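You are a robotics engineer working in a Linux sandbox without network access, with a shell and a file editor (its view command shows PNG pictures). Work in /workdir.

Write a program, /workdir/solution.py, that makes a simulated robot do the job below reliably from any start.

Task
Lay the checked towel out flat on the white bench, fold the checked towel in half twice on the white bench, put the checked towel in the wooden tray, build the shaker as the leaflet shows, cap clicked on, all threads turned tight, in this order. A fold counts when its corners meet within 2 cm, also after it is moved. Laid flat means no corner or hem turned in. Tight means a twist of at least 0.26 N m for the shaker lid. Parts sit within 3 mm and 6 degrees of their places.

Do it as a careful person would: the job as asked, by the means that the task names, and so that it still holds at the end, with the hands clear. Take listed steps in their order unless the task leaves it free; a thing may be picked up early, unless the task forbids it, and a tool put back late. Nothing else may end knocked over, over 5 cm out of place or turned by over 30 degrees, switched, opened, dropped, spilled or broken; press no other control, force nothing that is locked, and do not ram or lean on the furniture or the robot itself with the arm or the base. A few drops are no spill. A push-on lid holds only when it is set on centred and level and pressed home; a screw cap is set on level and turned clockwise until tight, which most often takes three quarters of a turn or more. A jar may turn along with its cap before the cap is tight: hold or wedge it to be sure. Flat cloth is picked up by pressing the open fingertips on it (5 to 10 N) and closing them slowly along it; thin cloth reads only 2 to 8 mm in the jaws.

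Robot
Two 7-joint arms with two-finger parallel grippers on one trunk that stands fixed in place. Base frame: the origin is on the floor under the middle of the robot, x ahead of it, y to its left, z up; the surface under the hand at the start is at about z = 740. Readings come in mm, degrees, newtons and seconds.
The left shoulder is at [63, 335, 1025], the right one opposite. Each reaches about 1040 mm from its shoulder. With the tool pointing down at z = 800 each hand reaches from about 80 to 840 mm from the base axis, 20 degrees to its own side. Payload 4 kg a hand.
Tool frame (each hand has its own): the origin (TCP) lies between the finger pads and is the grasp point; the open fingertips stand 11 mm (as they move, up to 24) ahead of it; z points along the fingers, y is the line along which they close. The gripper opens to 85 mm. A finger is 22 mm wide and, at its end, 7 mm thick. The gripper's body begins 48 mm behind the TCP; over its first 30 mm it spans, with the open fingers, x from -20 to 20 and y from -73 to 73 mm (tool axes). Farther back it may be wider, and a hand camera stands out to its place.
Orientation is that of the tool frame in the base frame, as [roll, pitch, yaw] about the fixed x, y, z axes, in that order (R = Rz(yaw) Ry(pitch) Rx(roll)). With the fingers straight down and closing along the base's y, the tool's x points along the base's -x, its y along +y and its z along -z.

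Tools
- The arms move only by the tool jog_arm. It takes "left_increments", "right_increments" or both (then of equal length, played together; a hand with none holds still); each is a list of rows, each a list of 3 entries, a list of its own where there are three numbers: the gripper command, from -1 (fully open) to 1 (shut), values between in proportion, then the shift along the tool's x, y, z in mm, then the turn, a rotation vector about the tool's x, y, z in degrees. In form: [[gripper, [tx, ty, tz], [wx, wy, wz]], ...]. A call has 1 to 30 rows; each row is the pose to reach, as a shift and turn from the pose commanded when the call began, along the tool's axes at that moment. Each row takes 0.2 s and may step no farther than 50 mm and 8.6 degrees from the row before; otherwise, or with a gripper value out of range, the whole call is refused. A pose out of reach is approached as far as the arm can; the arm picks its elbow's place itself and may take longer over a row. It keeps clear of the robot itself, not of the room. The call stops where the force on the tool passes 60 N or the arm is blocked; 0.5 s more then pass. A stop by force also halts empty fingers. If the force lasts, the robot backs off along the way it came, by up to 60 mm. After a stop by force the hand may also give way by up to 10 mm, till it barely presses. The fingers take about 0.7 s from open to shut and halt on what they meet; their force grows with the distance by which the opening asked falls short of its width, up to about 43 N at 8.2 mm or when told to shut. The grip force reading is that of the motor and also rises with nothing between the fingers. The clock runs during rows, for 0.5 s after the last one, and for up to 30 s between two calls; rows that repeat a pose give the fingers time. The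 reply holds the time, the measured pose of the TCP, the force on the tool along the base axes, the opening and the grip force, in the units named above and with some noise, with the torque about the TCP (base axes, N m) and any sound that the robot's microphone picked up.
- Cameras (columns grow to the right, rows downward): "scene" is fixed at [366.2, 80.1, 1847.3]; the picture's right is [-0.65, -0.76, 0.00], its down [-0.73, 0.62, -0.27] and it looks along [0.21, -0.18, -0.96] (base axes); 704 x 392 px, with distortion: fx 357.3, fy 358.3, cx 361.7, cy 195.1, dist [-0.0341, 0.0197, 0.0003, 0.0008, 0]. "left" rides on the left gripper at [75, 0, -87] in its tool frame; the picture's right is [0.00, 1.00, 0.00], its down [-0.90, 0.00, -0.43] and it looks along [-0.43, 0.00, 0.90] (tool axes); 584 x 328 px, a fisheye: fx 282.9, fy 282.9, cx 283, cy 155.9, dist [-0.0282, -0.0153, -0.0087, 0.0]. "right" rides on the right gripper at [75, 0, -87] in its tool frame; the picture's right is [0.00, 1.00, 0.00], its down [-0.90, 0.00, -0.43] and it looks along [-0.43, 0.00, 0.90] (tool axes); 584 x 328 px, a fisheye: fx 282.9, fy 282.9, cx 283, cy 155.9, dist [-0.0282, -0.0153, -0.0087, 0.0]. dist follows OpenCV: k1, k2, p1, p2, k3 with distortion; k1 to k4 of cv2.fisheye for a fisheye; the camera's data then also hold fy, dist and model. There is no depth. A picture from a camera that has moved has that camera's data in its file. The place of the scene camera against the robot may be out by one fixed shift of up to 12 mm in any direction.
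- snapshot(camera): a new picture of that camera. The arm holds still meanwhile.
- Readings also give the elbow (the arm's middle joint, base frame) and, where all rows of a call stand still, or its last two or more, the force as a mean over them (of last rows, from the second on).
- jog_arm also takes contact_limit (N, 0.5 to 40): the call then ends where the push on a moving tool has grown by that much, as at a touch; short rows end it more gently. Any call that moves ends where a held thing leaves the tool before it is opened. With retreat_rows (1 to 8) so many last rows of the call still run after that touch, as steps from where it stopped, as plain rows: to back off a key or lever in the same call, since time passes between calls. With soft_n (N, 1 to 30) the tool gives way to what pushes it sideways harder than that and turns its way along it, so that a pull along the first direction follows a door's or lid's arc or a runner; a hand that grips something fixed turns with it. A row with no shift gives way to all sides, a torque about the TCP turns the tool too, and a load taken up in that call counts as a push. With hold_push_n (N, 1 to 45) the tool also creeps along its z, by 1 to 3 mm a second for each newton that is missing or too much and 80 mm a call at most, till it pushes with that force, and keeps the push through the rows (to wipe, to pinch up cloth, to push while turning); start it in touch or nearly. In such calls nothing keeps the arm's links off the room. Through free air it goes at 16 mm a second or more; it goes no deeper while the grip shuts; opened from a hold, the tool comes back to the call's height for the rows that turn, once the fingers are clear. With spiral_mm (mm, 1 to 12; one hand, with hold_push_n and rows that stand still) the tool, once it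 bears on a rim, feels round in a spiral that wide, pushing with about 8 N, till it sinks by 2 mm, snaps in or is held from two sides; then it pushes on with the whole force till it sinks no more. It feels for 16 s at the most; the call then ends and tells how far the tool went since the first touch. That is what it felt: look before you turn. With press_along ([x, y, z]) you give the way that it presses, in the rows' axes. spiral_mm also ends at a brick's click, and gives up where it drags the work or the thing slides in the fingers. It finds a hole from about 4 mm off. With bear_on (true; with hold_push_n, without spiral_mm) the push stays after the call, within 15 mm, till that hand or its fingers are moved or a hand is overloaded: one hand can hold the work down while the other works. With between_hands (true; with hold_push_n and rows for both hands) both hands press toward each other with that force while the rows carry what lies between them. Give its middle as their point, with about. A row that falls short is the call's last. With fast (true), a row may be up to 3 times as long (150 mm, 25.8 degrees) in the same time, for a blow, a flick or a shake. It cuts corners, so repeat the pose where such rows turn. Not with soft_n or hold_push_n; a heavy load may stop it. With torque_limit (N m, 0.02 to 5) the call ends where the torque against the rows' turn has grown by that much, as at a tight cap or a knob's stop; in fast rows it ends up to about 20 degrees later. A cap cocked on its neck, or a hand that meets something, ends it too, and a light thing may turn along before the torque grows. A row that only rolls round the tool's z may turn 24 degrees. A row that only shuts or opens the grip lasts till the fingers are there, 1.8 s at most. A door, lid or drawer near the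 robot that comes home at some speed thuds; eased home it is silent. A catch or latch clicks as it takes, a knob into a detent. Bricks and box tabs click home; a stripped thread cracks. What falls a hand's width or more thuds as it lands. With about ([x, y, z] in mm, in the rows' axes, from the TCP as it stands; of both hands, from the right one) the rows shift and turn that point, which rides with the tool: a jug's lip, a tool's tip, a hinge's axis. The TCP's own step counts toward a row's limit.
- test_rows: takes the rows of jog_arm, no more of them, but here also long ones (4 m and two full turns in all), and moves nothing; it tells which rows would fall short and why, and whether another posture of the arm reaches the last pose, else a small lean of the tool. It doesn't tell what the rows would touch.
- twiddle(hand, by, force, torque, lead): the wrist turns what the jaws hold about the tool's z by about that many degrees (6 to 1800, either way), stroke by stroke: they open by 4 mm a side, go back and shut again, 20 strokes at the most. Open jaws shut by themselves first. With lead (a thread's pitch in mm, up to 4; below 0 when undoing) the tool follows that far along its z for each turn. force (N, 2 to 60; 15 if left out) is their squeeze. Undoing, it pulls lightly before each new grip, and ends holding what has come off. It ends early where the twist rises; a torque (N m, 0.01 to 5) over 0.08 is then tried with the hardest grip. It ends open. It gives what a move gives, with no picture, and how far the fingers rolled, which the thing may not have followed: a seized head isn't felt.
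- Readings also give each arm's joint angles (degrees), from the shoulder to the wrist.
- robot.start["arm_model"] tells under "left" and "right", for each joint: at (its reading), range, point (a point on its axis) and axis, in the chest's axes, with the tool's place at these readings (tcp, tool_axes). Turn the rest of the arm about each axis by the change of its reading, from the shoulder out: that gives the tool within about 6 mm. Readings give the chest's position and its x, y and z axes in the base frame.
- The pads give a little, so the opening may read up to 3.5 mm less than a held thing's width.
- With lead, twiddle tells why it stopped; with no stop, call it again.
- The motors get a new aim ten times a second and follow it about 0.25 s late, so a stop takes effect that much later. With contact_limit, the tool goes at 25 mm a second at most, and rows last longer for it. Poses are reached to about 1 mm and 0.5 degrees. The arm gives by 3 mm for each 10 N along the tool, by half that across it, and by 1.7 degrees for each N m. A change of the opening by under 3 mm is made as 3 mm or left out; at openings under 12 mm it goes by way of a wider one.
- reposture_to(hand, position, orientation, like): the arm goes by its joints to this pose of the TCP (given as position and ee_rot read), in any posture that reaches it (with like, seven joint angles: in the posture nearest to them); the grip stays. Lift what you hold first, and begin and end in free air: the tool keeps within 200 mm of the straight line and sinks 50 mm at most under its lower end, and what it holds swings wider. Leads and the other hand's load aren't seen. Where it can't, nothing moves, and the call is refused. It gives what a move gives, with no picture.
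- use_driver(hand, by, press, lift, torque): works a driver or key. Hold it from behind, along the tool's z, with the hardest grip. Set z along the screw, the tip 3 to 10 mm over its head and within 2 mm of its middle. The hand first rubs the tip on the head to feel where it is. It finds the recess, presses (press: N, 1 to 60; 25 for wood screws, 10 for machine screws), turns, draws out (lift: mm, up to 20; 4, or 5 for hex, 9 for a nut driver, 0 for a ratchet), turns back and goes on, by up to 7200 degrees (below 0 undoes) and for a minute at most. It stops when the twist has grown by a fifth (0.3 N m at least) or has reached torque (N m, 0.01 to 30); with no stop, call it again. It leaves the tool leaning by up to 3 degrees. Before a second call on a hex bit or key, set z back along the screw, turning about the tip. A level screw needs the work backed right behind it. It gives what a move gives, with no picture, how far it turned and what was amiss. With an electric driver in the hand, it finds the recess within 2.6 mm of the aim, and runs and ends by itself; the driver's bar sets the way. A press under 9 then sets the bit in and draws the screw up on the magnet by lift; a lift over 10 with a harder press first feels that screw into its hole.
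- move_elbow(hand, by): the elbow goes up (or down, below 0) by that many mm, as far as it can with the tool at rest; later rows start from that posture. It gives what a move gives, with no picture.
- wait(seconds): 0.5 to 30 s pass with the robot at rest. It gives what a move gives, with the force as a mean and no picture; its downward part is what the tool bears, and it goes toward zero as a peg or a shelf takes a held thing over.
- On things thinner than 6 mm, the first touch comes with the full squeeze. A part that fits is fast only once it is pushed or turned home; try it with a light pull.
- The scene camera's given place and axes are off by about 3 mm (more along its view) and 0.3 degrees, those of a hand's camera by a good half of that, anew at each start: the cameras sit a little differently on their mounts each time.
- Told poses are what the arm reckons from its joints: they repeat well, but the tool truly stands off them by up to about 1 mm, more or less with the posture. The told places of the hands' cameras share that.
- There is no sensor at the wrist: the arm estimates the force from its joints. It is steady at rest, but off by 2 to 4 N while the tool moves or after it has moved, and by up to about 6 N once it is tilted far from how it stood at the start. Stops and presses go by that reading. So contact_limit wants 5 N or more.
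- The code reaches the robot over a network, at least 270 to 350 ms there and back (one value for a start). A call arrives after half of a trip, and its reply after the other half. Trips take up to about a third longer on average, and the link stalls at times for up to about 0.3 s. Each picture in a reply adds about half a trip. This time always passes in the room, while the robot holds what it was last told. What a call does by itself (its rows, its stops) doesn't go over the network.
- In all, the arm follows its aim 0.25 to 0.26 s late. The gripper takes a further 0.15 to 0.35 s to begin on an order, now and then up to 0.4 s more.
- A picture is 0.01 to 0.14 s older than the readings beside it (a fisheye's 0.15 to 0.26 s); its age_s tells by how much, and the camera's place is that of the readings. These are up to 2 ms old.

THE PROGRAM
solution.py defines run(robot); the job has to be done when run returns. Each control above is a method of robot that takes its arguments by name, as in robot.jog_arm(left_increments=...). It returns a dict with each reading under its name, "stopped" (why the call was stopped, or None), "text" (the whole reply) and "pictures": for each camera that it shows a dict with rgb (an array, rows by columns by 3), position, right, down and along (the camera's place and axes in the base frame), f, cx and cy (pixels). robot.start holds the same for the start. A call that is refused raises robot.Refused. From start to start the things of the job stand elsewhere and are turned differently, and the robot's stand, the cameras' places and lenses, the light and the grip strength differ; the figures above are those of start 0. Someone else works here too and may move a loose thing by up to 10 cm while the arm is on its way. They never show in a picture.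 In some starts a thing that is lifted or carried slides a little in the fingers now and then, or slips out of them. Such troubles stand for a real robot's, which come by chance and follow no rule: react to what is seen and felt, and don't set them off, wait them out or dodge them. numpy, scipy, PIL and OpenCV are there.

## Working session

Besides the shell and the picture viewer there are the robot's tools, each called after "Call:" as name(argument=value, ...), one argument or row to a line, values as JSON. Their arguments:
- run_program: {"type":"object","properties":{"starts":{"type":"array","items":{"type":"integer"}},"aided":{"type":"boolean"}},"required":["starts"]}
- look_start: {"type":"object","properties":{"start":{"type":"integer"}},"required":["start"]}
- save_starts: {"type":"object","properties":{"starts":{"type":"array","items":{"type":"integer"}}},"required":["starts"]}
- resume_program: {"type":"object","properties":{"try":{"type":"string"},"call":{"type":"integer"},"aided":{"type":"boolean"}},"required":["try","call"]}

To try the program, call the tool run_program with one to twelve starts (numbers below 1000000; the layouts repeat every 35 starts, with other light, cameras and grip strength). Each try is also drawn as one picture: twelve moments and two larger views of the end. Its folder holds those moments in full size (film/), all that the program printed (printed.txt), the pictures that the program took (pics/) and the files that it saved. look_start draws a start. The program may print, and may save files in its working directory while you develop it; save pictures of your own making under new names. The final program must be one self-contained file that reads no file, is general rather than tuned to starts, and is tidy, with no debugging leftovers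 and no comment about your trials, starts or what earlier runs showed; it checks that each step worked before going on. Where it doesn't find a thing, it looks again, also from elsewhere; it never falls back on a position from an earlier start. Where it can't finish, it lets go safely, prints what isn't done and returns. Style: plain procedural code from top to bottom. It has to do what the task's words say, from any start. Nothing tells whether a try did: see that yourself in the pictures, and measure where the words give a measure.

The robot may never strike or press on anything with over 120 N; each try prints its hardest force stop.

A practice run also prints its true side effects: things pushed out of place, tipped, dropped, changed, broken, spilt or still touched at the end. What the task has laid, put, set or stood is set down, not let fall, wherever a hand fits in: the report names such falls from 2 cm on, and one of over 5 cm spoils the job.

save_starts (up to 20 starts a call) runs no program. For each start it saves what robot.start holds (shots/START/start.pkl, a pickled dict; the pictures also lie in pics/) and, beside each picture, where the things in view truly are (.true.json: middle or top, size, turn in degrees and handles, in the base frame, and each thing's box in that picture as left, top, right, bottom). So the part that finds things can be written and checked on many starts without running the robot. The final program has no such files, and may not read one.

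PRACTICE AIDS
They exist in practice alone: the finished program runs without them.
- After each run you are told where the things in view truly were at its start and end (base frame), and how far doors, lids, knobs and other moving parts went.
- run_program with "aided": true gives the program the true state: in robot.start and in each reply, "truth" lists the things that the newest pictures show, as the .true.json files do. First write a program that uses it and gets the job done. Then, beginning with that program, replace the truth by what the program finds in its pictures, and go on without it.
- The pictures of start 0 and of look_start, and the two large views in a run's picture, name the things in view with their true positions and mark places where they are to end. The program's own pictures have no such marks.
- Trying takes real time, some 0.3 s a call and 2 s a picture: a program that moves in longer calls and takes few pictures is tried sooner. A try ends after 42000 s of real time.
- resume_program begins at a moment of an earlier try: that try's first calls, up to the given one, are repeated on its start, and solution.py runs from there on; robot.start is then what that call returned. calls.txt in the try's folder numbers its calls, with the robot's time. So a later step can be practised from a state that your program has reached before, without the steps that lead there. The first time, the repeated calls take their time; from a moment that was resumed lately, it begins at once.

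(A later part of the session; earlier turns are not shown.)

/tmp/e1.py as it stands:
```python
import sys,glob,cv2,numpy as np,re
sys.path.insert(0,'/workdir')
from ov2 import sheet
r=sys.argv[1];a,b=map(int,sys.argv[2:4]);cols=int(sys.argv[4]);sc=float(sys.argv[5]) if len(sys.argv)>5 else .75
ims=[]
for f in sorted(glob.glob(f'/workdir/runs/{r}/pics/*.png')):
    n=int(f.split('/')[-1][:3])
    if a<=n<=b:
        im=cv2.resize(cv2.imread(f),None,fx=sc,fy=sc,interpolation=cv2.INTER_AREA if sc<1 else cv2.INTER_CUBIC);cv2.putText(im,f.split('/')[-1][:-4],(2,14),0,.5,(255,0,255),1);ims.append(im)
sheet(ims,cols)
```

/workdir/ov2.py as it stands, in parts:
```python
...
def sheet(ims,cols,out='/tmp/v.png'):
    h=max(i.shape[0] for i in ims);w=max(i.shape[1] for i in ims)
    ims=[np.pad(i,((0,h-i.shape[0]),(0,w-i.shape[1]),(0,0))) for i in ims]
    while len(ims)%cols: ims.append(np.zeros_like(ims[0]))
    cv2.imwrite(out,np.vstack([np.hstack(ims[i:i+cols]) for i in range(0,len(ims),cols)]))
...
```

View /tmp/v.png

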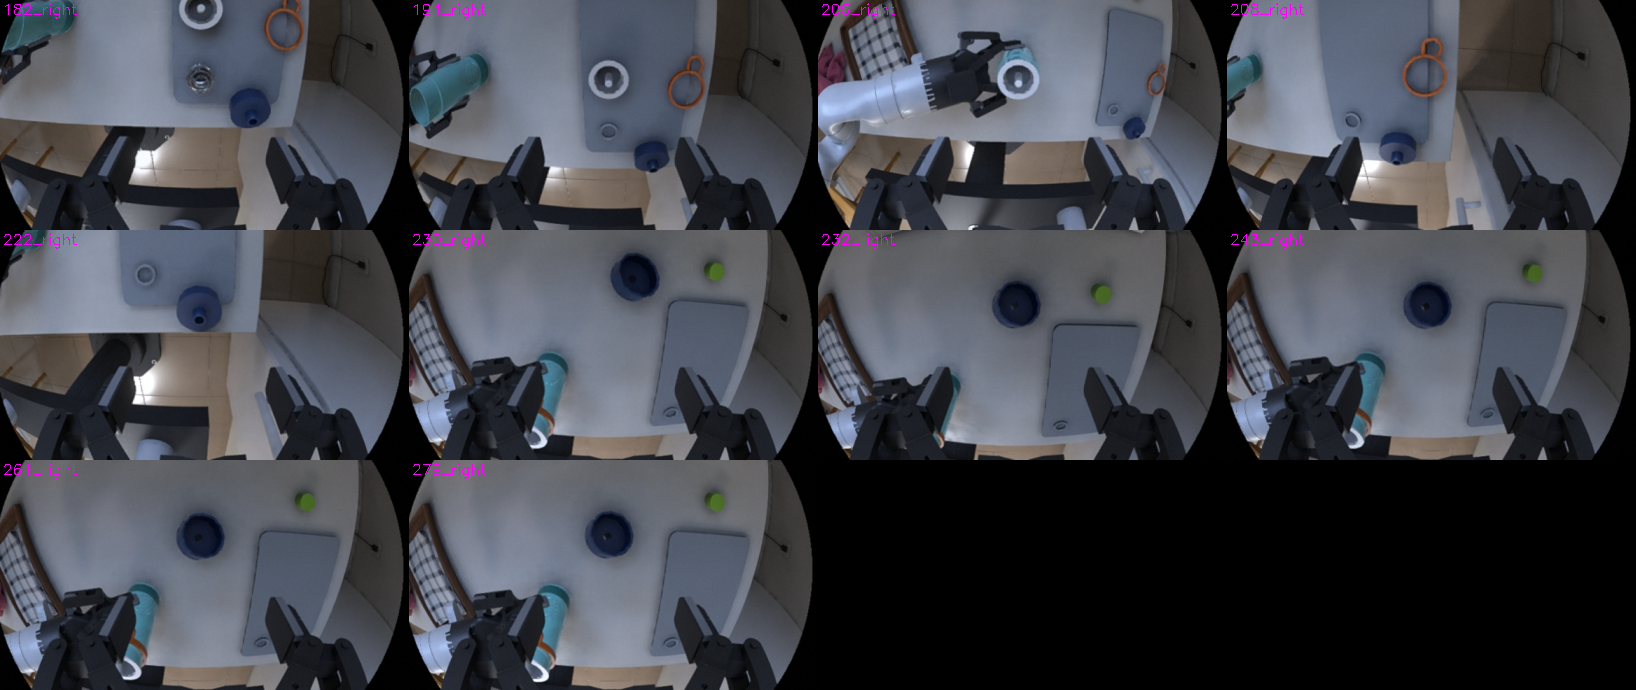

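```bash
cd /workdir; cat runs/035_start1048/printed.txt; ls runs/035_start1048/pics | grep png | tr '\n' ' '; tail -130 runs/035_start1048/calls.txt | tr '\n' ';'; python3 /tmp/e1.py 035_start1048 200 380 4 0.7
```

```text
Stopped: the ring could not be put on. Not done: building the shaker.
000_left.png 000_right.png 000_scene.png 002_left.png 006_left.png 007_right.png 009_left.png 011_right.png 017_right.png 020_right.png 026_left.png 027_right.png 042_left.png 043_right.png 070_left.png 071_right.png 096_left.png 097_right.png 120_left.png 121_right.png 145_left.png 146_right.png 159_left.png 160_right.png 175_right.png 185_left.png 186_right.png 190_left.png 191_right.png 193_left.png 194_right.png 202_right.png 204_left.png 209_left.png 211_left.png 225_left.png 229_right.png 232_right.png 234_right.png 250_right.png 260_right.png 267_right.png 279_right.png 290_right.png 293_right.png 311_right.png 329_right.png 347_right.png 365_right.png 204 537.2 s jog_arm;205 539.0 s jog_arm;206 547.3 s reposture_to;207 548.4 s jog_arm;208 548.8 s snapshot;209 550.3 s jog_arm;210 553.9 s jog_arm;211 556.1 s jog_arm;212 558.2 s jog_arm;213 561.4 s jog_arm;214 563.0 s jog_arm;215 564.9 s jog_arm;216 566.0 s jog_arm;217 566.4 s snapshot;218 573.6 s reposture_to;219 575.4 s jog_arm;220 577.5 s jog_arm;221 579.7 s jog_arm;222 582.2 s reposture_to;223 583.3 s jog_arm;224 583.7 s snapshot;225 585.5 s jog_arm;226 591.1 s jog_arm;227 592.4 s jog_arm;228 594.6 s jog_arm;229 598.4 s jog_arm;230 602.3 s jog_arm;231 603.9 s jog_arm;232 605.1 s jog_arm;233 607.4 s reposture_to;234 609.0 s jog_arm;235 609.4 s snapshot;236 611.7 s jog_arm;237 615.2 s jog_arm;238 616.5 s jog_arm;239 618.2 s jog_arm;240 621.7 s jog_arm;241 627.6 s jog_arm;242 629.5 s jog_arm;243 630.8 s jog_arm;244 632.6 s jog_arm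;245 633.0 s snapshot;246 636.0 s reposture_to;247 637.2 s jog_arm;248 637.6 s snapshot;249 642.0 s reposture_to;250 643.5 s jog_arm;251 649.0 s jog_arm;252 650.3 s jog_arm;253 652.3 s jog_arm;254 657.0 s jog_arm;255 661.6 s jog_arm;256 663.7 s jog_arm;257 665.0 s jog_arm;258 668.3 s jog_arm;259 671.4 s jog_arm;260 672.9 s jog_arm;261 675.0 s jog_arm;262 676.1 s jog_arm;263 680.2 s reposture_to;264 681.8 s jog_arm;265 682.2 s snapshot;266 686.5 s reposture_to;267 688.0 s jog_arm;268 694.3 s jog_arm;269 695.5 s jog_arm;270 697.6 s jog_arm;271 700.9 s jog_arm;272 705.3 s jog_arm;273 707.6 s jog_arm;274 708.9 s jog_arm;275 712.2 s jog_arm;276 715.4 s jog_arm;277 717.3 s jog_arm;278 719.5 s jog_arm;279 720.6 s jog_arm;280 724.8 s reposture_to;281 726.4 s jog_arm;282 726.8 s snapshot;283 731.2 s reposture_to;284 733.4 s jog_arm;285 739.7 s jog_arm;286 741.7 s jog_arm;287 743.9 s jog_arm;288 747.2 s jog_arm;289 751.7 s jog_arm;290 753.9 s jog_arm;291 755.1 s jog_arm;292 758.4 s jog_arm;293 761.5 s jog_arm;294 763.0 s jog_arm;295 765.1 s jog_arm;296 766.9 s jog_arm;297 771.8 s reposture_to;298 773.4 s jog_arm;299 773.8 s snapshot;300 778.2 s reposture_to;301 779.7 s jog_arm;302 785.9 s jog_arm;303 787.2 s jog_arm;304 789.4 s jog_arm;305 792.7 s jog_arm;306 797.2 s jog_arm;307 799.5 s jog_arm;308 800.8 s jog_arm;309 804.2 s jog_arm;310 807.0 s jog_arm;311 808.5 s jog_arm;312 810.6 s jog_arm;313 811.7 s jog_arm;314 815.7 s reposture_to;315 817.3 s jog_arm;316 817.8 s snapshot;317 822.1 s reposture_to;318 823.6 s jog_arm;319 829.7 s jog_arm;320 831.0 s jog_arm;321 833.2 s jog_arm;322 836.5 s jog_arm;323 841.0 s jog_arm;324 843.0 s jog_arm;325 844.3 s jog_arm;326 847.7 s jog_arm;327 850.6 s jog_arm;328 852.1 s jog_arm;329 854.2 s jog_arm;330 855.5 s jog_arm;331 857.4 s jog_arm;332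 859.1 s jog_arm;333 861.0 s jog_arm;
```

View /tmp/v.png

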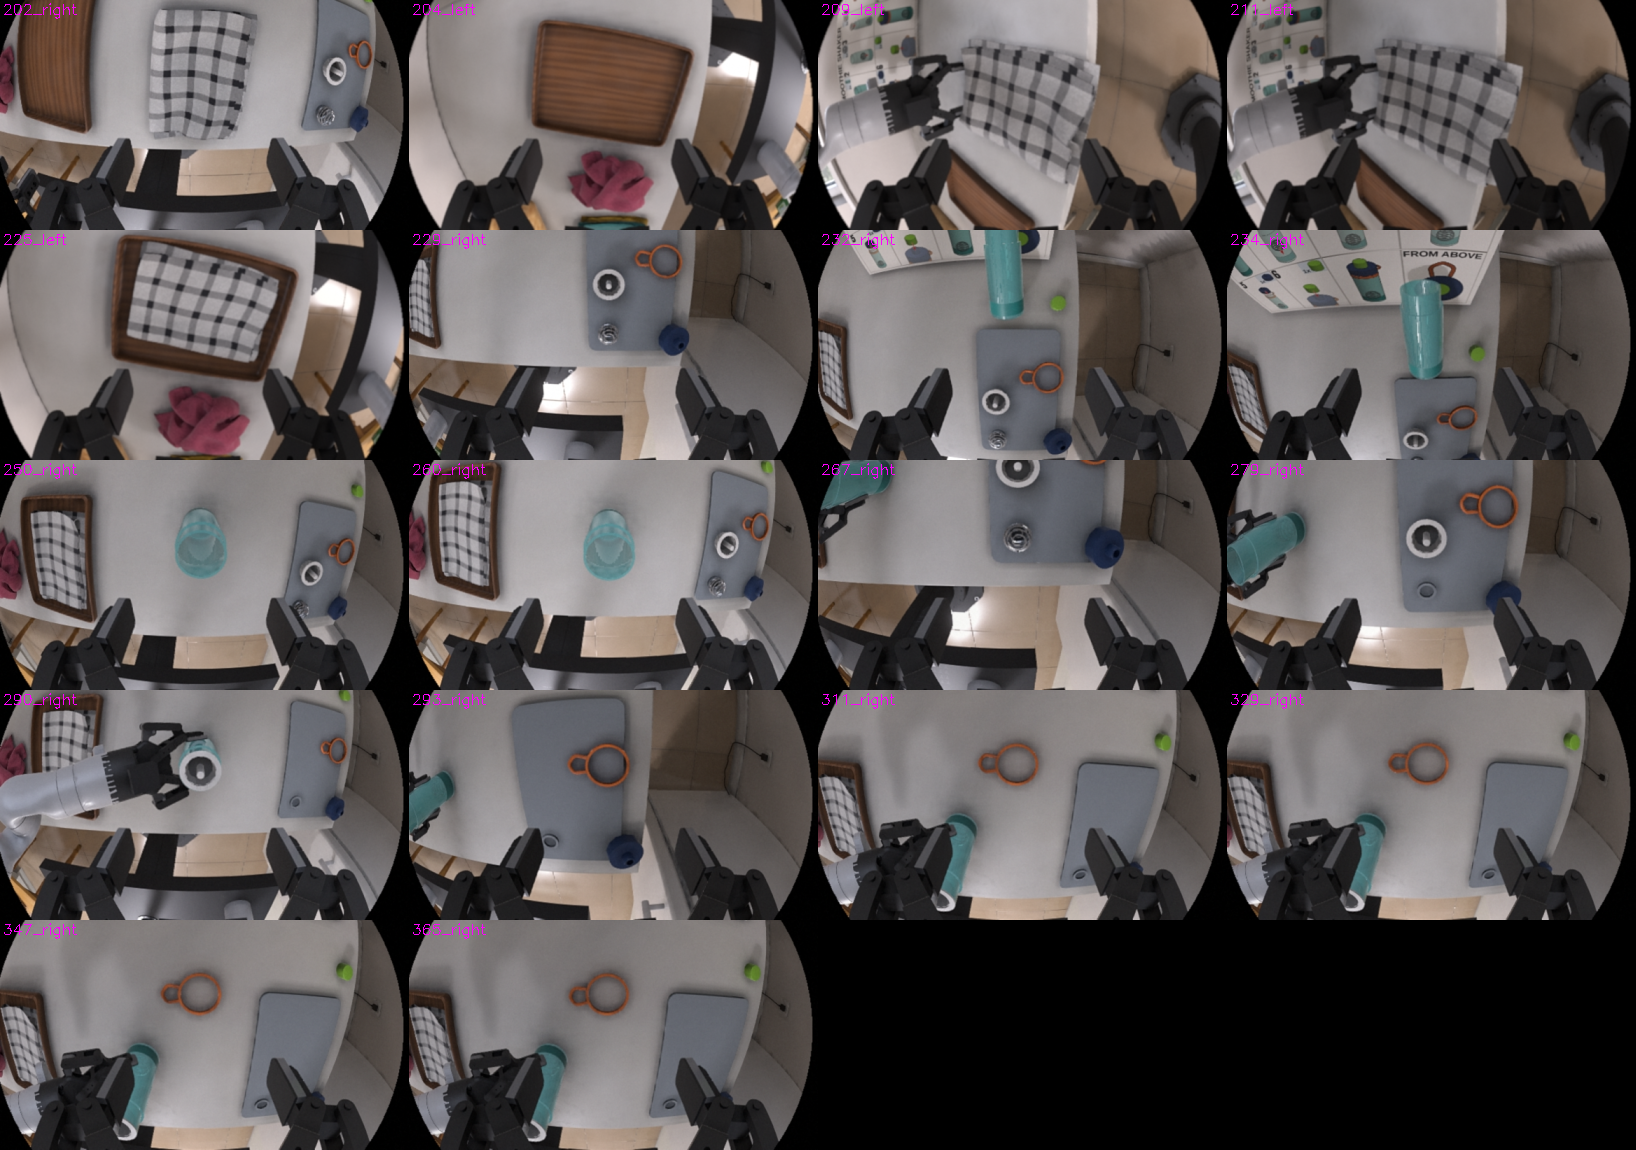

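```bash
cd /workdir; cat > /tmp/f1.py <<'E'
import cv2,sys,numpy as np
sys.path.insert(0,'/workdir')
from ov2 import sheet
def crop(f,x,y,w=70,s=5):
    im=cv2.imread(f);im=im[max(y-w,0):y+w,max(x-w,0):x+w]
    o=np.zeros((2*w,2*w,3),np.uint8);o[:im.shape[0],:im.shape[1]]=im
    o=cv2.resize(o,None,fx=s*.6,fy=s*.6,interpolation=cv2.INTER_CUBIC);o=np.uint8(255*(o/255.)**.7);cv2.putText(o,f[9:],(2,14),0,.45,(255,0,255),1);return o
R='runs/035_start1048/pics/';Q='runs/035_start1041/pics/'
sheet([crop(R+'290_right.png',286,115),crop(R+'311_right.png',200,258),crop(R+'365_right.png',190,258),crop(R+'279_right.png',290,110),crop(Q+'205_right.png',286,115),crop(Q+'230_right.png',190,258),crop(Q+'194_right.png',290,110),crop(R+'293_right.png',280,110)],4)
E
python3 /tmp/f1.py; ls runs/035_start1048/film
```

```text
00_0s.png
01_34s.png
02_78s.png
03_102s.png
04_133s.png
05_194s.png
06_241s.png
07_360s.png
08_448s.png
09_558s.png
10_780s.png
11_861s.png
```

View /tmp/v.png

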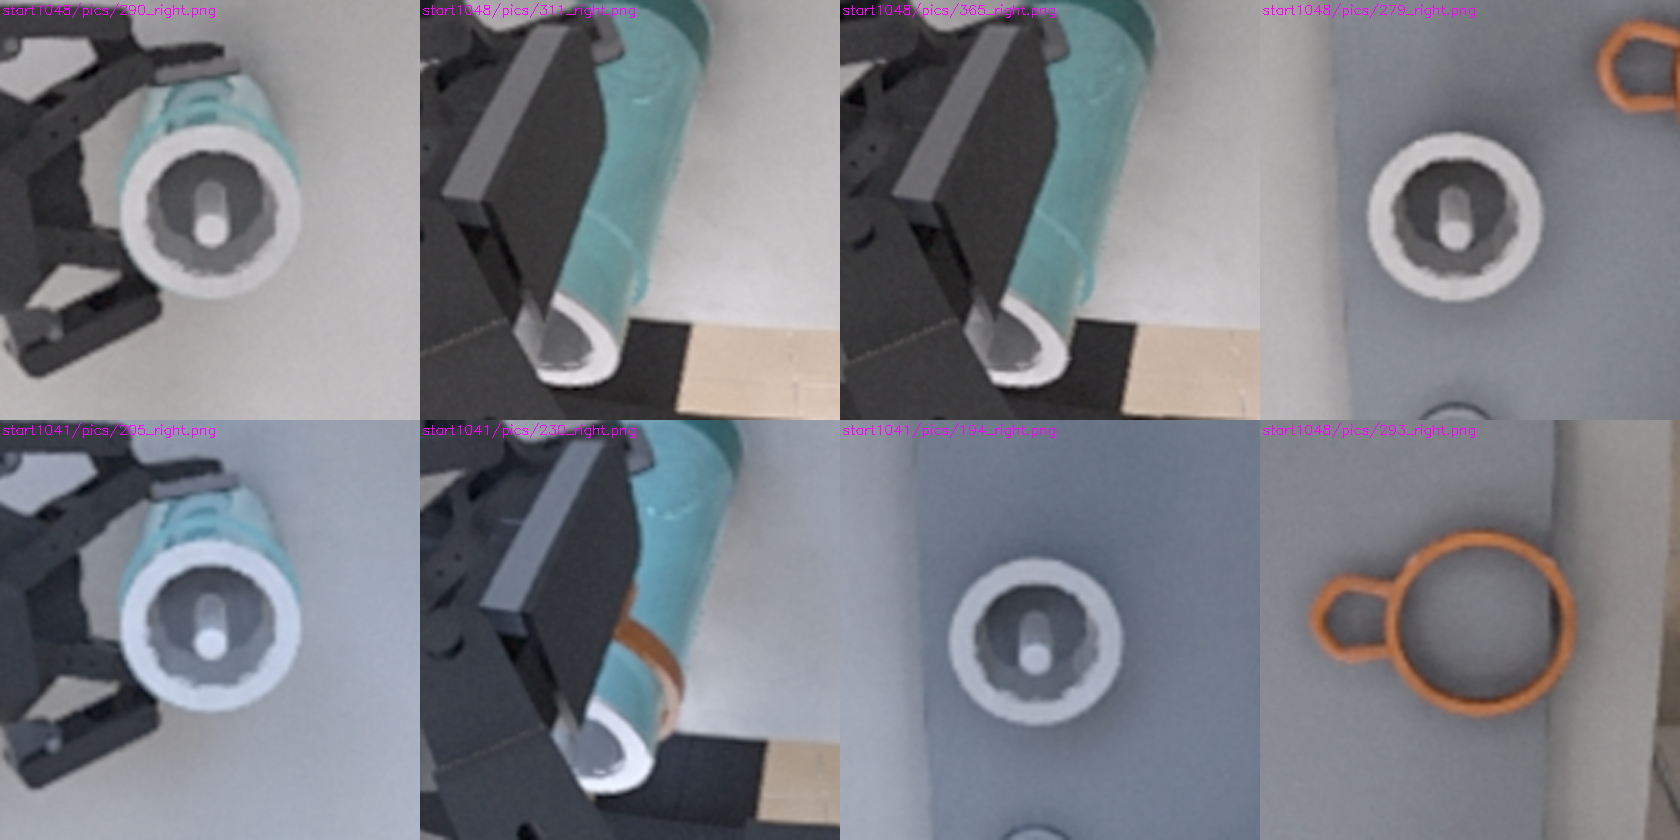

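View /workdir/runs/035_start1048/film.png

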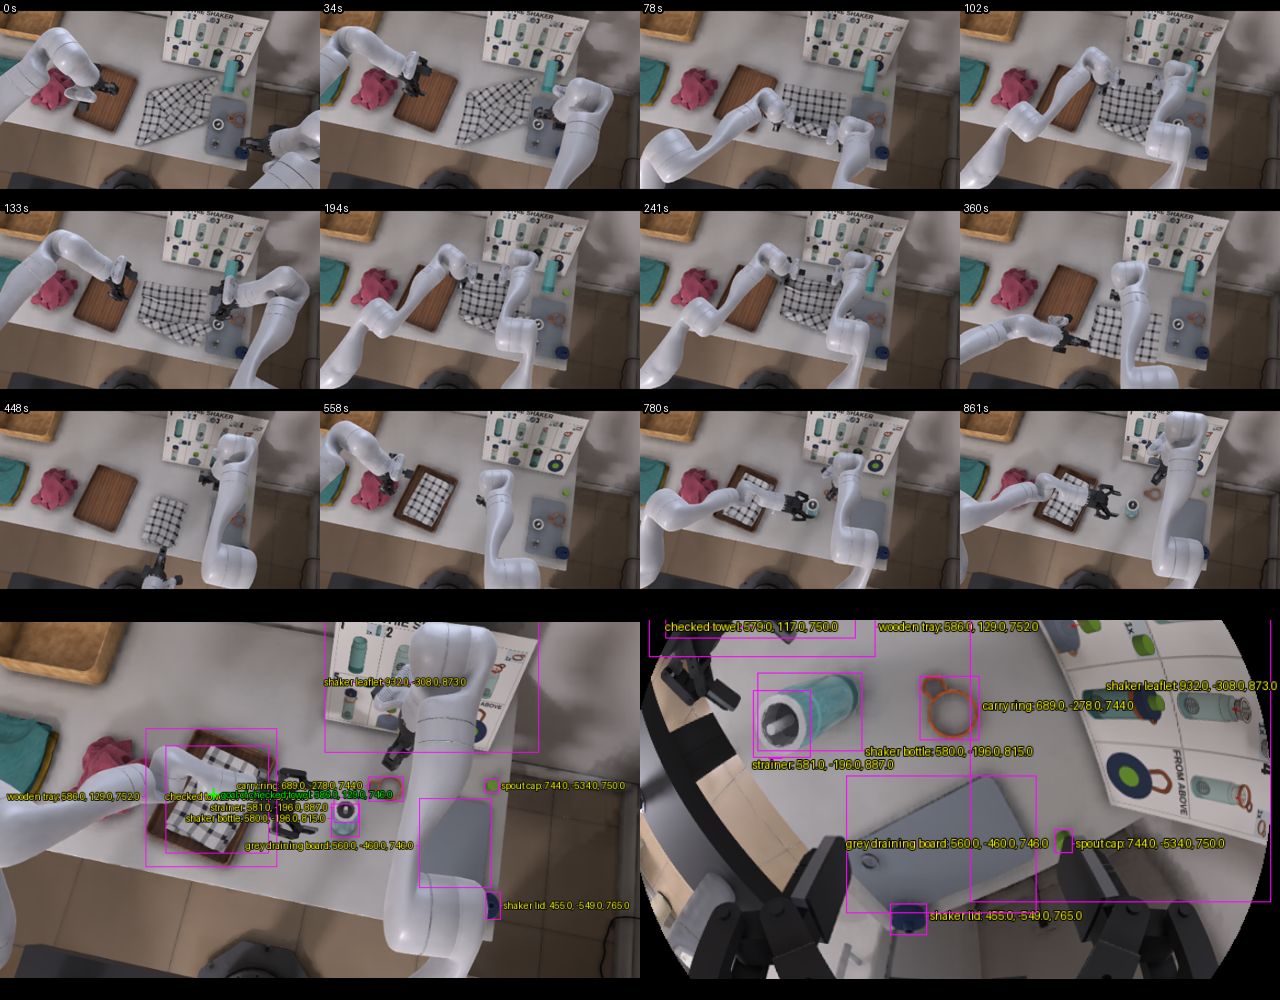

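```bash
cd /workdir; cat runs/035_start1048/pics/290_right.json; echo; for n in 250 260 293 311 329 347 365; do python3 -c "
import json;d=json.load(open('runs/035_start1048/pics/${n}_right.json'));print($n,d['position'],d['along'],d['right'])"; done; cat /tmp/e2.py; cat ov2.py
```

```text
{"position": [654.2, -195.4, 1127.1], "right": [0.0001, -1.0, -0.0015], "down": [-0.9047, -0.0007, 0.4261], "along": [-0.4261, 0.0012, -0.9047], "f": 282.9, "cx": 283.0, "cy": 155.9, "fy": 282.9, "dist": [-0.0282, -0.0153, -0.0087, 0.0], "model": "fisheye", "age_s": 0.178}
250 [714.5, -196.7, 1076.9] [-0.4269, 0.0032, -0.9043] [-0.0039, -1.0, -0.0017]
260 [654.8, -195.5, 1077.0] [-0.4298, 0.0028, -0.9029] [0.0045, -1.0, -0.0053]
293 [678.7, -517.9, 1016.9] [-0.4332, -0.0001, -0.9013] [0.0005, -1.0, -0.0]
311 [764.3, -291.0, 1016.6] [-0.4285, 0.0033, -0.9035] [-0.0, -1.0, -0.0038]
329 [763.9, -291.3, 1016.5] [-0.4289, 0.0032, -0.9033] [-0.0011, -1.0, -0.0031]
347 [764.2, -291.6, 1016.9] [-0.4293, 0.0028, -0.9032] [-0.0003, -1.0, -0.0029]
365 [764.0, -290.6, 1017.3] [-0.4268, -0.0047, -0.9043] [0.0021, -1.0, 0.0041]
import sys;sys.path.insert(0,'/workdir')
from ov2 import *
n=int(sys.argv[1]);ims=[]
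for s in map(int,sys.argv[2].split(',')):
    r=f'/workdir/runs/{n:03d}_start{s}';b=bench(r)
    F=[f for f in sorted(glob.glob(r+'/pics/*.png'))[3:]]
    P=[(a,c) for a,c in zip(F,F[1:]) if 'left' in a and 'right' in c and loadpic(a)['along'][2]<-0.99 and loadpic(c)['along'][2]<-0.99 and abs(loadpic(a)['right'][0])>.9]
    for a,c in P:
        k=int(a.split('/')[-1][:3])
        ds=[dict(f=a,gap=85),dict(f=c,gap=85)];ps=[pic(d) for d in ds];cells=m.lattice(ps,742.5)
        if k<20 or m.row_counts(cells,11).sum()<28: continue
        ims.append(ortho(ds,b+[-140,-310],260,743,1.7,label=f"{s} {k} "+''.join(map(str,m.row_counts(cells,11)))))
        cv2.putText(ims[-1],' '.join(map(str,m.hem_reach(ps,cells))),(2,300),0,.45,(255,0,255),1)
sheet(ims,int(sys.argv[3]))
from ld import *
def ortho(ds,c,half=260,z=743,step=1.5,marks=(),label=''):
    pts=m.grid(c,half,z,step);ims=[];ws=[]
    for d in ds:
        p=pic(d);im=m.sample(p,pts);dist=np.linalg.norm(pts[...,:2]-p['position'][:2],axis=-1)
        ims.append(np.nan_to_num(im));ws.append(np.isfinite(im).all(-1)/(1+(dist/100)**8))
    ws=np.array(ws)+1e-12;im=(np.array(ims)*ws[...,None]).sum(0)/ws.sum(0)[...,None]
    im=np.ascontiguousarray(np.uint8(np.clip(im*220,0,255))[::-1,::-1,::-1]);n=im.shape[0]
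    px=lambda q:(int(round(n-1-(q[1]-c[1]+half)/step)),int(round(n-1-(q[0]-c[0]+half)/step)))
    d=ds[-1]
    if 'T' in d:
        for q,t in zip(d['T'],'ABCD'): cv2.circle(im,px(q),3,(0,0,255),-1);cv2.putText(im,t,px(q),0,0.45,(0,0,255),1)
    for q,col in marks: cv2.drawMarker(im,px(q),col,cv2.MARKER_CROSS,8,1)
    cv2.putText(im,label,(2,12),0,0.45,(255,0,255),1)
    return im
def sheet(ims,cols,out='/tmp/v.png'):
    h=max(i.shape[0] for i in ims);w=max(i.shape[1] for i in ims)
    ims=[np.pad(i,((0,h-i.shape[0]),(0,w-i.shape[1]),(0,0))) for i in ims]
    while len(ims)%cols: ims.append(np.zeros_like(ims[0]))
    cv2.imwrite(out,np.vstack([np.hstack(ims[i:i+cols]) for i in range(0,len(ims),cols)]))
def runs(n): return sorted(glob.glob(f'/workdir/runs/{n:03d}_start*'),key=lambda r:int(r.split('start')[-1]))
def st(r): return int(r.split('start')[-1])
def bench(r): return np.array(truth(st(r)%35)['white bench']['top'][:2])
def pairs(r,tags):
    S=shots(r);return [(a,b) for a,b in zip(S,S[1:]) if a['tag']==b['tag'] and a['tag'] in tags and a['cam']=='left' and b['cam']=='right' and b['n']==a['n']+1]
def oldpair(r,tag):
    import ds
    I=ds.items(r);k=[i for i,d in enumerate(I) if d['tag']==tag]
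    return (I[k[0]-1],I[k[0]]) if k else None
```

```bash
cd /workdir; ls runs | sed 's/_start.*//' | sort | uniq -c | tr '\n' ' '; grep -h -A3 ">> touch ring" runs/0*/log.txt 2>/dev/null | grep ">>" | head -5; cat shl.sh; cat src/z_dev.py
```

```text
      1 003       1 004       1 005       4 006       4 007       7 009       4 010       7 011       6 012       6 013       7 014       1 015       1 016       1 017      12 018       5 019      12 020       4 021      10 022      12 023      12 024      12 025      12 026      10 027      12 028      12 029      12 030      12 031      12 032      12 033      12 034      12 035     >> touch ring 0 True 748.4
    >> got ring 60.1
    >> touch ring 0 True 749.0
    >> got ring 59.8
    >> touch ring 0 True 748.1
#!/bin/bash
# shaker notes of a run
sed -n '/STEP shaker/,$p' $1/log.txt | grep -E '^    (>>|!!)' | grep -v -E '>> seen|fingers rolled|strokes' | sed -E 's/^ +//; s/np.float64//g; s/array//g; s/(\.[0-9])[0-9]+/\1/g; s/ +/ /g; s/^>> //' | cut -c1-${2:-90} | tr '\n' ';'; echo


import time, traceback
LOG = open("log.txt", "w")
DEV = dict(n=0, pics=0, tag="", t0=time.time())
SHORT = {"wire mixing ball": "ball", "strainer": "strainer", "carry ring": "ring", "shaker lid": "lid", "spout cap": "cap", "shaker bottle": "bottle"}


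class Cap(BaseException):
    pass


def log(*a):
    print(*a, file=LOG, flush=True)


def log_reply(control, arguments, reply):
    DEV["n"] += 1
    if reply["t"] > CAP:
        raise Cap()
    who = [f.name for f in traceback.extract_stack()[:-2] if f.name not in ("play", "move", "call")][-2:]
    for h in HANDS:
        if arguments.get("hand") == h or h + "_increments" in arguments:
            log(DEV["n"], "t", reply["t"], h[0], reply[h + "_position"], [round(v) for v in reply[h + "_ee_rot"]], "F", reply[h + "_force"], "gap", reply[h + "_finger_gap"], reply[h + "_finger_force"], "q", [round(v) for v in reply[h + "_joint angles"]], "el", [round(v) for v in reply[h + "_elbow"]], "/".join(who), reply["stopped"] or "")
    for text in reply["text"].split("\n"):
        if text and not text.startswith(("t:", "left_", "right_", "chest", "left joints allow", "right joints allow", "hardest", "stops so far", "stopped")):
            log("    !!", text)


def mark(tag):
    DEV["tag"] = tag


def log_snap(hand, reply):
    DEV["n"] += 1
    log(DEV["n"], "snap", hand, gap(hand), DEV["tag"])
    for t in reply.get("truth", []):
        if t["name"] == "checked towel":
            log("   TW", DEV["tag"], DEV["n"], [[int(a) for a in c] for c in t["own_corners"]], t["lies_open"], t["top_z"])
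        elif t["name"] in SHORT:
            log("   AT", SHORT[t["name"]], t["centre"], t["tilt"], t["yaw"], t["foot_top_z"])
        elif t["name"] == "linen tray":
            log("   TR", t["top"], t["yaw"] + 90)


def tw(tag, hand):
    mark(tag)
    snap(hand)
    mark("")


def which(robot):
    st = robot.start
    v = np.array(st["left_position"][:2] + st["right_position"][:2] + list(st["pictures"]["scene"]["position"]) + list(st["pictures"]["right"]["position"]) + list(st["pictures"]["left"]["position"]))
    s = min(TAB, key=lambda s: np.linalg.norm(np.array(TAB[s]) - v))
    return s if np.linalg.norm(np.array(TAB[s]) - v) < 2 else None


def dump_towel():
    p = np.array([scene["edge"] + 200, scene["middle"][1] - 280, 1000])
    rise(); swing("right", p, lean("right", p, 0))
    p = np.r_[scene["middle"] + [0, 100], 1000]
    move("left", np.r_[max(pos("left")[0], 380), pos("left")[1], 960]); swing("left", p, lean("left", p, -90)); jaws("left", 85)
    outline = towel_outline([snap("left")], scene["middle"], 330)
    if outline is not None and outline.mean(0)[1] < tray_rim(0, 500):
        c = outline[np.linalg.norm(outline - outline.mean(0), axis=1).argmin()]
        pinch({"left": (c, -90)}, 60)
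        sweep({"left": np.r_[c, 1130]}, 9)
        sweep({"left": np.r_[scene["tray"][0] + [0, 60], 1130]}, 9)
        sweep({"left": np.r_[scene["tray"][0] + [0, 40], 830]}, 8)
        let_go(["left"], 50, 160)


def trials(name, offsets):
    grip = None
    for off in offsets:
        if grip is None:
            grip = grasp(name)
            if not bring(name, grip, scene["work"]):
                grip = None
                continue
        work = scene["work"]
        scene["work"] = work + off
        ok = seat(name, grip)
        scene["work"] = work
        log("    >> TRIAL", name, off, ok)
        if ok:
            z = TOP + SEATS[name][0] + grip[2] + 0.3
            play({"right": [(np.r_[work + grip[:2], z], rot("right"), 72)] * 4 + [(np.r_[work + grip[:2], z], rot("right"), 0)] * 5})
            if off is offsets[-1]:
                jaws("right", 72); rise(); del loose[name]
                return
            move("right", pos("right") + 45 * UP, step=10)
        else:
            rise(TOP + 190 + grip[2])
            set_down(name, grip, side_place())
            grip = None


def trial_run(v):
    stand_bottle()
    fit("strainer", set_on)
    true_up_camera()
    for name in ("ring", "lid"):
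        if v.get(name):
            trials(name, v[name])


def dev_run(steps):
    s = which(now["robot"])
    v = VARIANTS.get(s, {})
    globals().update(v)
    log("    >> variant", s, v)
    try:
        try:
            if v.get("SKIP"):
                make_room(find_scene())
                raise Trouble("skipped")
            for name, step in steps[:4]:
                log("    >> STEP", name, now["reply"]["t"])
                step()
        except Trouble as e:
            log("    !! TROUBLE", e, [f.name for f in traceback.extract_tb(e.__traceback__)])
            print("TROUBLE", e)
            if not v.get("SKIP"):
                tw("trouble", "left"); snap("right")
                let_go_safely()
            if not TOWEL_ONLY:
                dump_towel()
        if not TOWEL_ONLY:
            log("    >> STEP shaker", now["reply"]["t"])
            trial_run(v) if v.get("ring") or v.get("lid") else build_shaker()
        log("    >> STEP end", now["reply"]["t"])
    except Cap:
        log("    !! CAP")
    except Exception as e:
        log("    !! EXC", traceback.format_exc())
        print("EXC", traceback.format_exc().split("\n")[-2][:100])
        let_go_safely()
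```

```bash
cd /workdir; for f in runs/02[0-9]*/log.txt runs/03*/log.txt; do s=$(grep -E ">> (touch ring|seat ring|hooked|bias|TRIAL ring)" $f | sed -E 's/^ +>> //; s/np.float64//g; s/array//g; s/ +/ /g' | tr '\n' ';' | cut -c1-260); [ -n "$s" ] && echo "$(dirname $f | cut -c6-) $s"; done
```

```text
030_start0 bias [2.1 0.1] 1.8;touch ring 0 True 748.4;seat ring 864.6 [-0.85153363 -0.03100719];
030_start1 bias [2.8 0.7] 2.1;touch ring 0 True 749.0;seat ring 865.2 [0.04312559 0.18619017];
030_start11 bias [1.1 0.2] 1.8;touch ring 0 True 748.1;seat ring 891.2 [0.71228886 0.37110679];seat ring 863.5 [-0.48771114 -0.62889321];
030_start16 bias [1. 1.8] 1.8;touch ring 0 True 748.7;seat ring 892.5 [0.06618359 1.32877044];seat ring 864.8 [ 0.56618359 -0.37122956];
030_start17 bias [3.6 1.8] 1.8;touch ring 0 True 748.3;seat ring 891.5 [ 1.22675312 -0.12320242];seat ring 883.4 [0.92675312 0.07679758];seat ring 883.9 [-0.97324688 1.77679758];touch ring 0 True 740.3;seat ring 892.1 [-0.60141988 -0.89228807];seat ring 891.0 [ 5.99858012
030_start22 bias [ 1.3 -0.1] 1.8;touch ring -10 True 748.3;seat ring 888.5 [0.89539237 0.38754235];seat ring 863.9 [2.29539237 6.18754235];
030_start3 bias [ 2.4 -0.6] 1.4;touch ring 0 True 748.1;seat ring 889.3 [0.952369 0.42558627];seat ring 883.2 [ 1.252369 -0.67441373];seat ring 883.2 [5.552369 3.32558627];touch ring -90 True 797.2;touch ring -90 True 797.2;touch ring -90 True 797.5;touch ring -90 True 7
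030_start9 bias [0.2 0.2] 1.8;touch ring 0 True 747.9;seat ring 882.5 [-1.81609255 0.11109891];seat ring 882.8 [ 1.38390745 -0.28890109];seat ring 882.6 [-0.71609255 0.01109891];touch ring 0 True 740.6;seat ring 864.8 [0.32641452 0.76387027];
031_start24 bias [ 1.4 -0.4] 1.7;touch ring 60 True 748.3;hooked [0.6, 0.7, -0.9];seat ring 864.6 [-0.3 -0.3];TRIAL ring [0, 0] True;hooked [3.0, 0.7, 9.8];hooked [1.8, 0.0, 1.5];hooked [2.5, 1.6, -0.7];hooked [0.2, 3.6, -0.5];hooked [1.9, 2.0, -1.4];hooked [-1.0, 1.5, -1
031_start3 bias [ 1.9 -0.4] 1.4;touch ring 0 True 748.4;hooked [-3.2, 2.0, 0.3];seat ring 864.3 [-0.5 0. ];TRIAL ring [0, 0] True;hooked [-1.5, 2.2, 0.2];seat ring 864.8 [-0.5 0.1];TRIAL ring [2, 0] True;hooked [0.8, 2.1, 0.4];seat ring 865.2 [0.8 0.6];TRIAL ring [-2, 0]
031_start8 bias [ 3.3 -0.4] 1.3;touch ring 0 True 748.2;hooked [-1.0, -1.0, 1.5];seat ring 864.6 [-0.2 0.1];TRIAL ring [0, 0] True;hooked [-0.1, -1.3, -0.1];seat ring 872.6 [-0.6 -0.1];TRIAL ring [2, 0] False;touch ring 0 True 740.8;hooked [3.3, -1.1, 1.0];seat ring 873.
033_start13 bias [-0.2 -0.4] 1.6;touch ring 0 True 747.9;hooked [-1.8, -0.6, 0.1];seat ring 864.0 [-0.2 -0.4];hooked [-1.0, 0.3, -0.7];
033_start16 bias [1.9 1.8] 1.8;touch ring 0 True 748.4;hooked [-0.3, 1.0, -0.7];seat ring 864.6 [ 0.4 -0.2];hooked [0.8, -0.7, 0.1];
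033_start29 bias [1.4 0.5] 2.4;touch ring 0 True 747.4;hooked [-0.8, -1.2, 1.5];seat ring 863.5 [-0.4 -0.1];hooked [0.4, 0.7, 1.3];
033_start3 bias [ 1.4 -0.6] 1.4;touch ring 0 True 748.3;hooked [-1.5, 3.0, 0.9];seat ring 864.4 [-0.1 0.2];hooked [-1.5, 2.0, 0.5];
```

```bash
cd /workdir; for f in runs/031*/log.txt; do s=$(grep -E ">> (touch ring|touch lid|seat ring|seat lid|TRIAL)" $f | sed -E 's/^ +>> //; s/np.float64//g; s/array//g; s/ +/ /g' | tr '\n' ';' ); [ -n "$s" ] && echo "$(dirname $f | cut -c6-) $s"; done; grep -h ">> seat\|>> touch lid\|>> bias" runs/033*/log.txt | tr '\n' ';'
```

```text
031_start24 touch ring 60 True 748.3;seat ring 864.6 [-0.3 -0.3];TRIAL ring [0, 0] True;touch lid -10 True 748.2;seat lid 891.8 [ 1.1 -0.3];seat lid 891.2 [ 8. -0.1];TRIAL lid [2, 0] False;touch lid 0 True 740.1;seat lid 882.0 [1.1 0.2];TRIAL lid [-2, 0] True;seat lid 883.7 [ 0.1 -0.6];TRIAL lid [0, 2] True;seat lid 883.6 [0.3 0.8];TRIAL lid [0, -2] True;seat lid 884.4 [ 0.6 -0.7];TRIAL lid [-2, 2] True;seat lid 884.3 [-0.3 0.3];TRIAL lid [3, -2] True;
031_start3 touch ring 0 True 748.4;seat ring 864.3 [-0.5 0. ];TRIAL ring [0, 0] True;seat ring 864.8 [-0.5 0.1];TRIAL ring [2, 0] True;seat ring 865.2 [0.8 0.6];TRIAL ring [-2, 0] True;seat ring 864.3 [-0.1 -0.1];TRIAL ring [0, 2] True;seat ring 865.0 [0.3 0.8];TRIAL ring [0, -2] True;seat ring 865.2 [0.4 0.2];TRIAL ring [-2, 2] True;seat ring 884.3 [-0.6 2. ];TRIAL ring [3, -2] False;
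031_start8 touch ring 0 True 748.2;seat ring 864.6 [-0.2 0.1];TRIAL ring [0, 0] True;seat ring 872.6 [-0.6 -0.1];TRIAL ring [2, 0] False;touch ring 0 True 740.8;seat ring 873.6 [ 1.1 -0.1];TRIAL ring [-2, 0] False;
    >> seat strainer 869.8 [0.3 0.5];    >> bias [-0.2 -0.4] 1.6;    >> seat ring 864.0 [-0.2 -0.4];    >> touch lid 0 True 748.1;    >> touch lid 0 True 740.0;    >> seat lid 882.3 [-0.3  0.3];    >> seat cap 897.2 [-0.2 -0. ];    >> seat strainer 871.0 [0.8 0.8];    >> bias [1.9 1.8] 1.8;    >> seat ring 864.6 [ 0.4 -0.2];    >> touch lid 0 True 748.4;    >> touch lid 0 True 741.0;    >> seat lid 882.9 [0.  0.3];    >> seat cap 898.7 [-0.1  0.2];    >> seat strainer 869.2 [-0.2  0.2];    >> bias [1.4 0.5] 2.4;    >> seat ring 863.5 [-0.4 -0.1];    >> touch lid 0 True 747.8;    >> touch lid 0 True 739.7;    >> seat lid 881.7 [-0.4  0.3];    >> seat cap 897.2 [-0.4 -0.9];    >> seat strainer 870.7 [-0.3 -0.3];    >> bias [ 1.4 -0.6] 1.4;    >> seat ring 864.4 [-0.1  0.2];    >> touch lid 0 True 748.2;    >> touch lid 0 True 740.9;    >> seat lid 883.0 [0.1 0.7];    >> seat cap 898.1 [-0.8  0.2];
```

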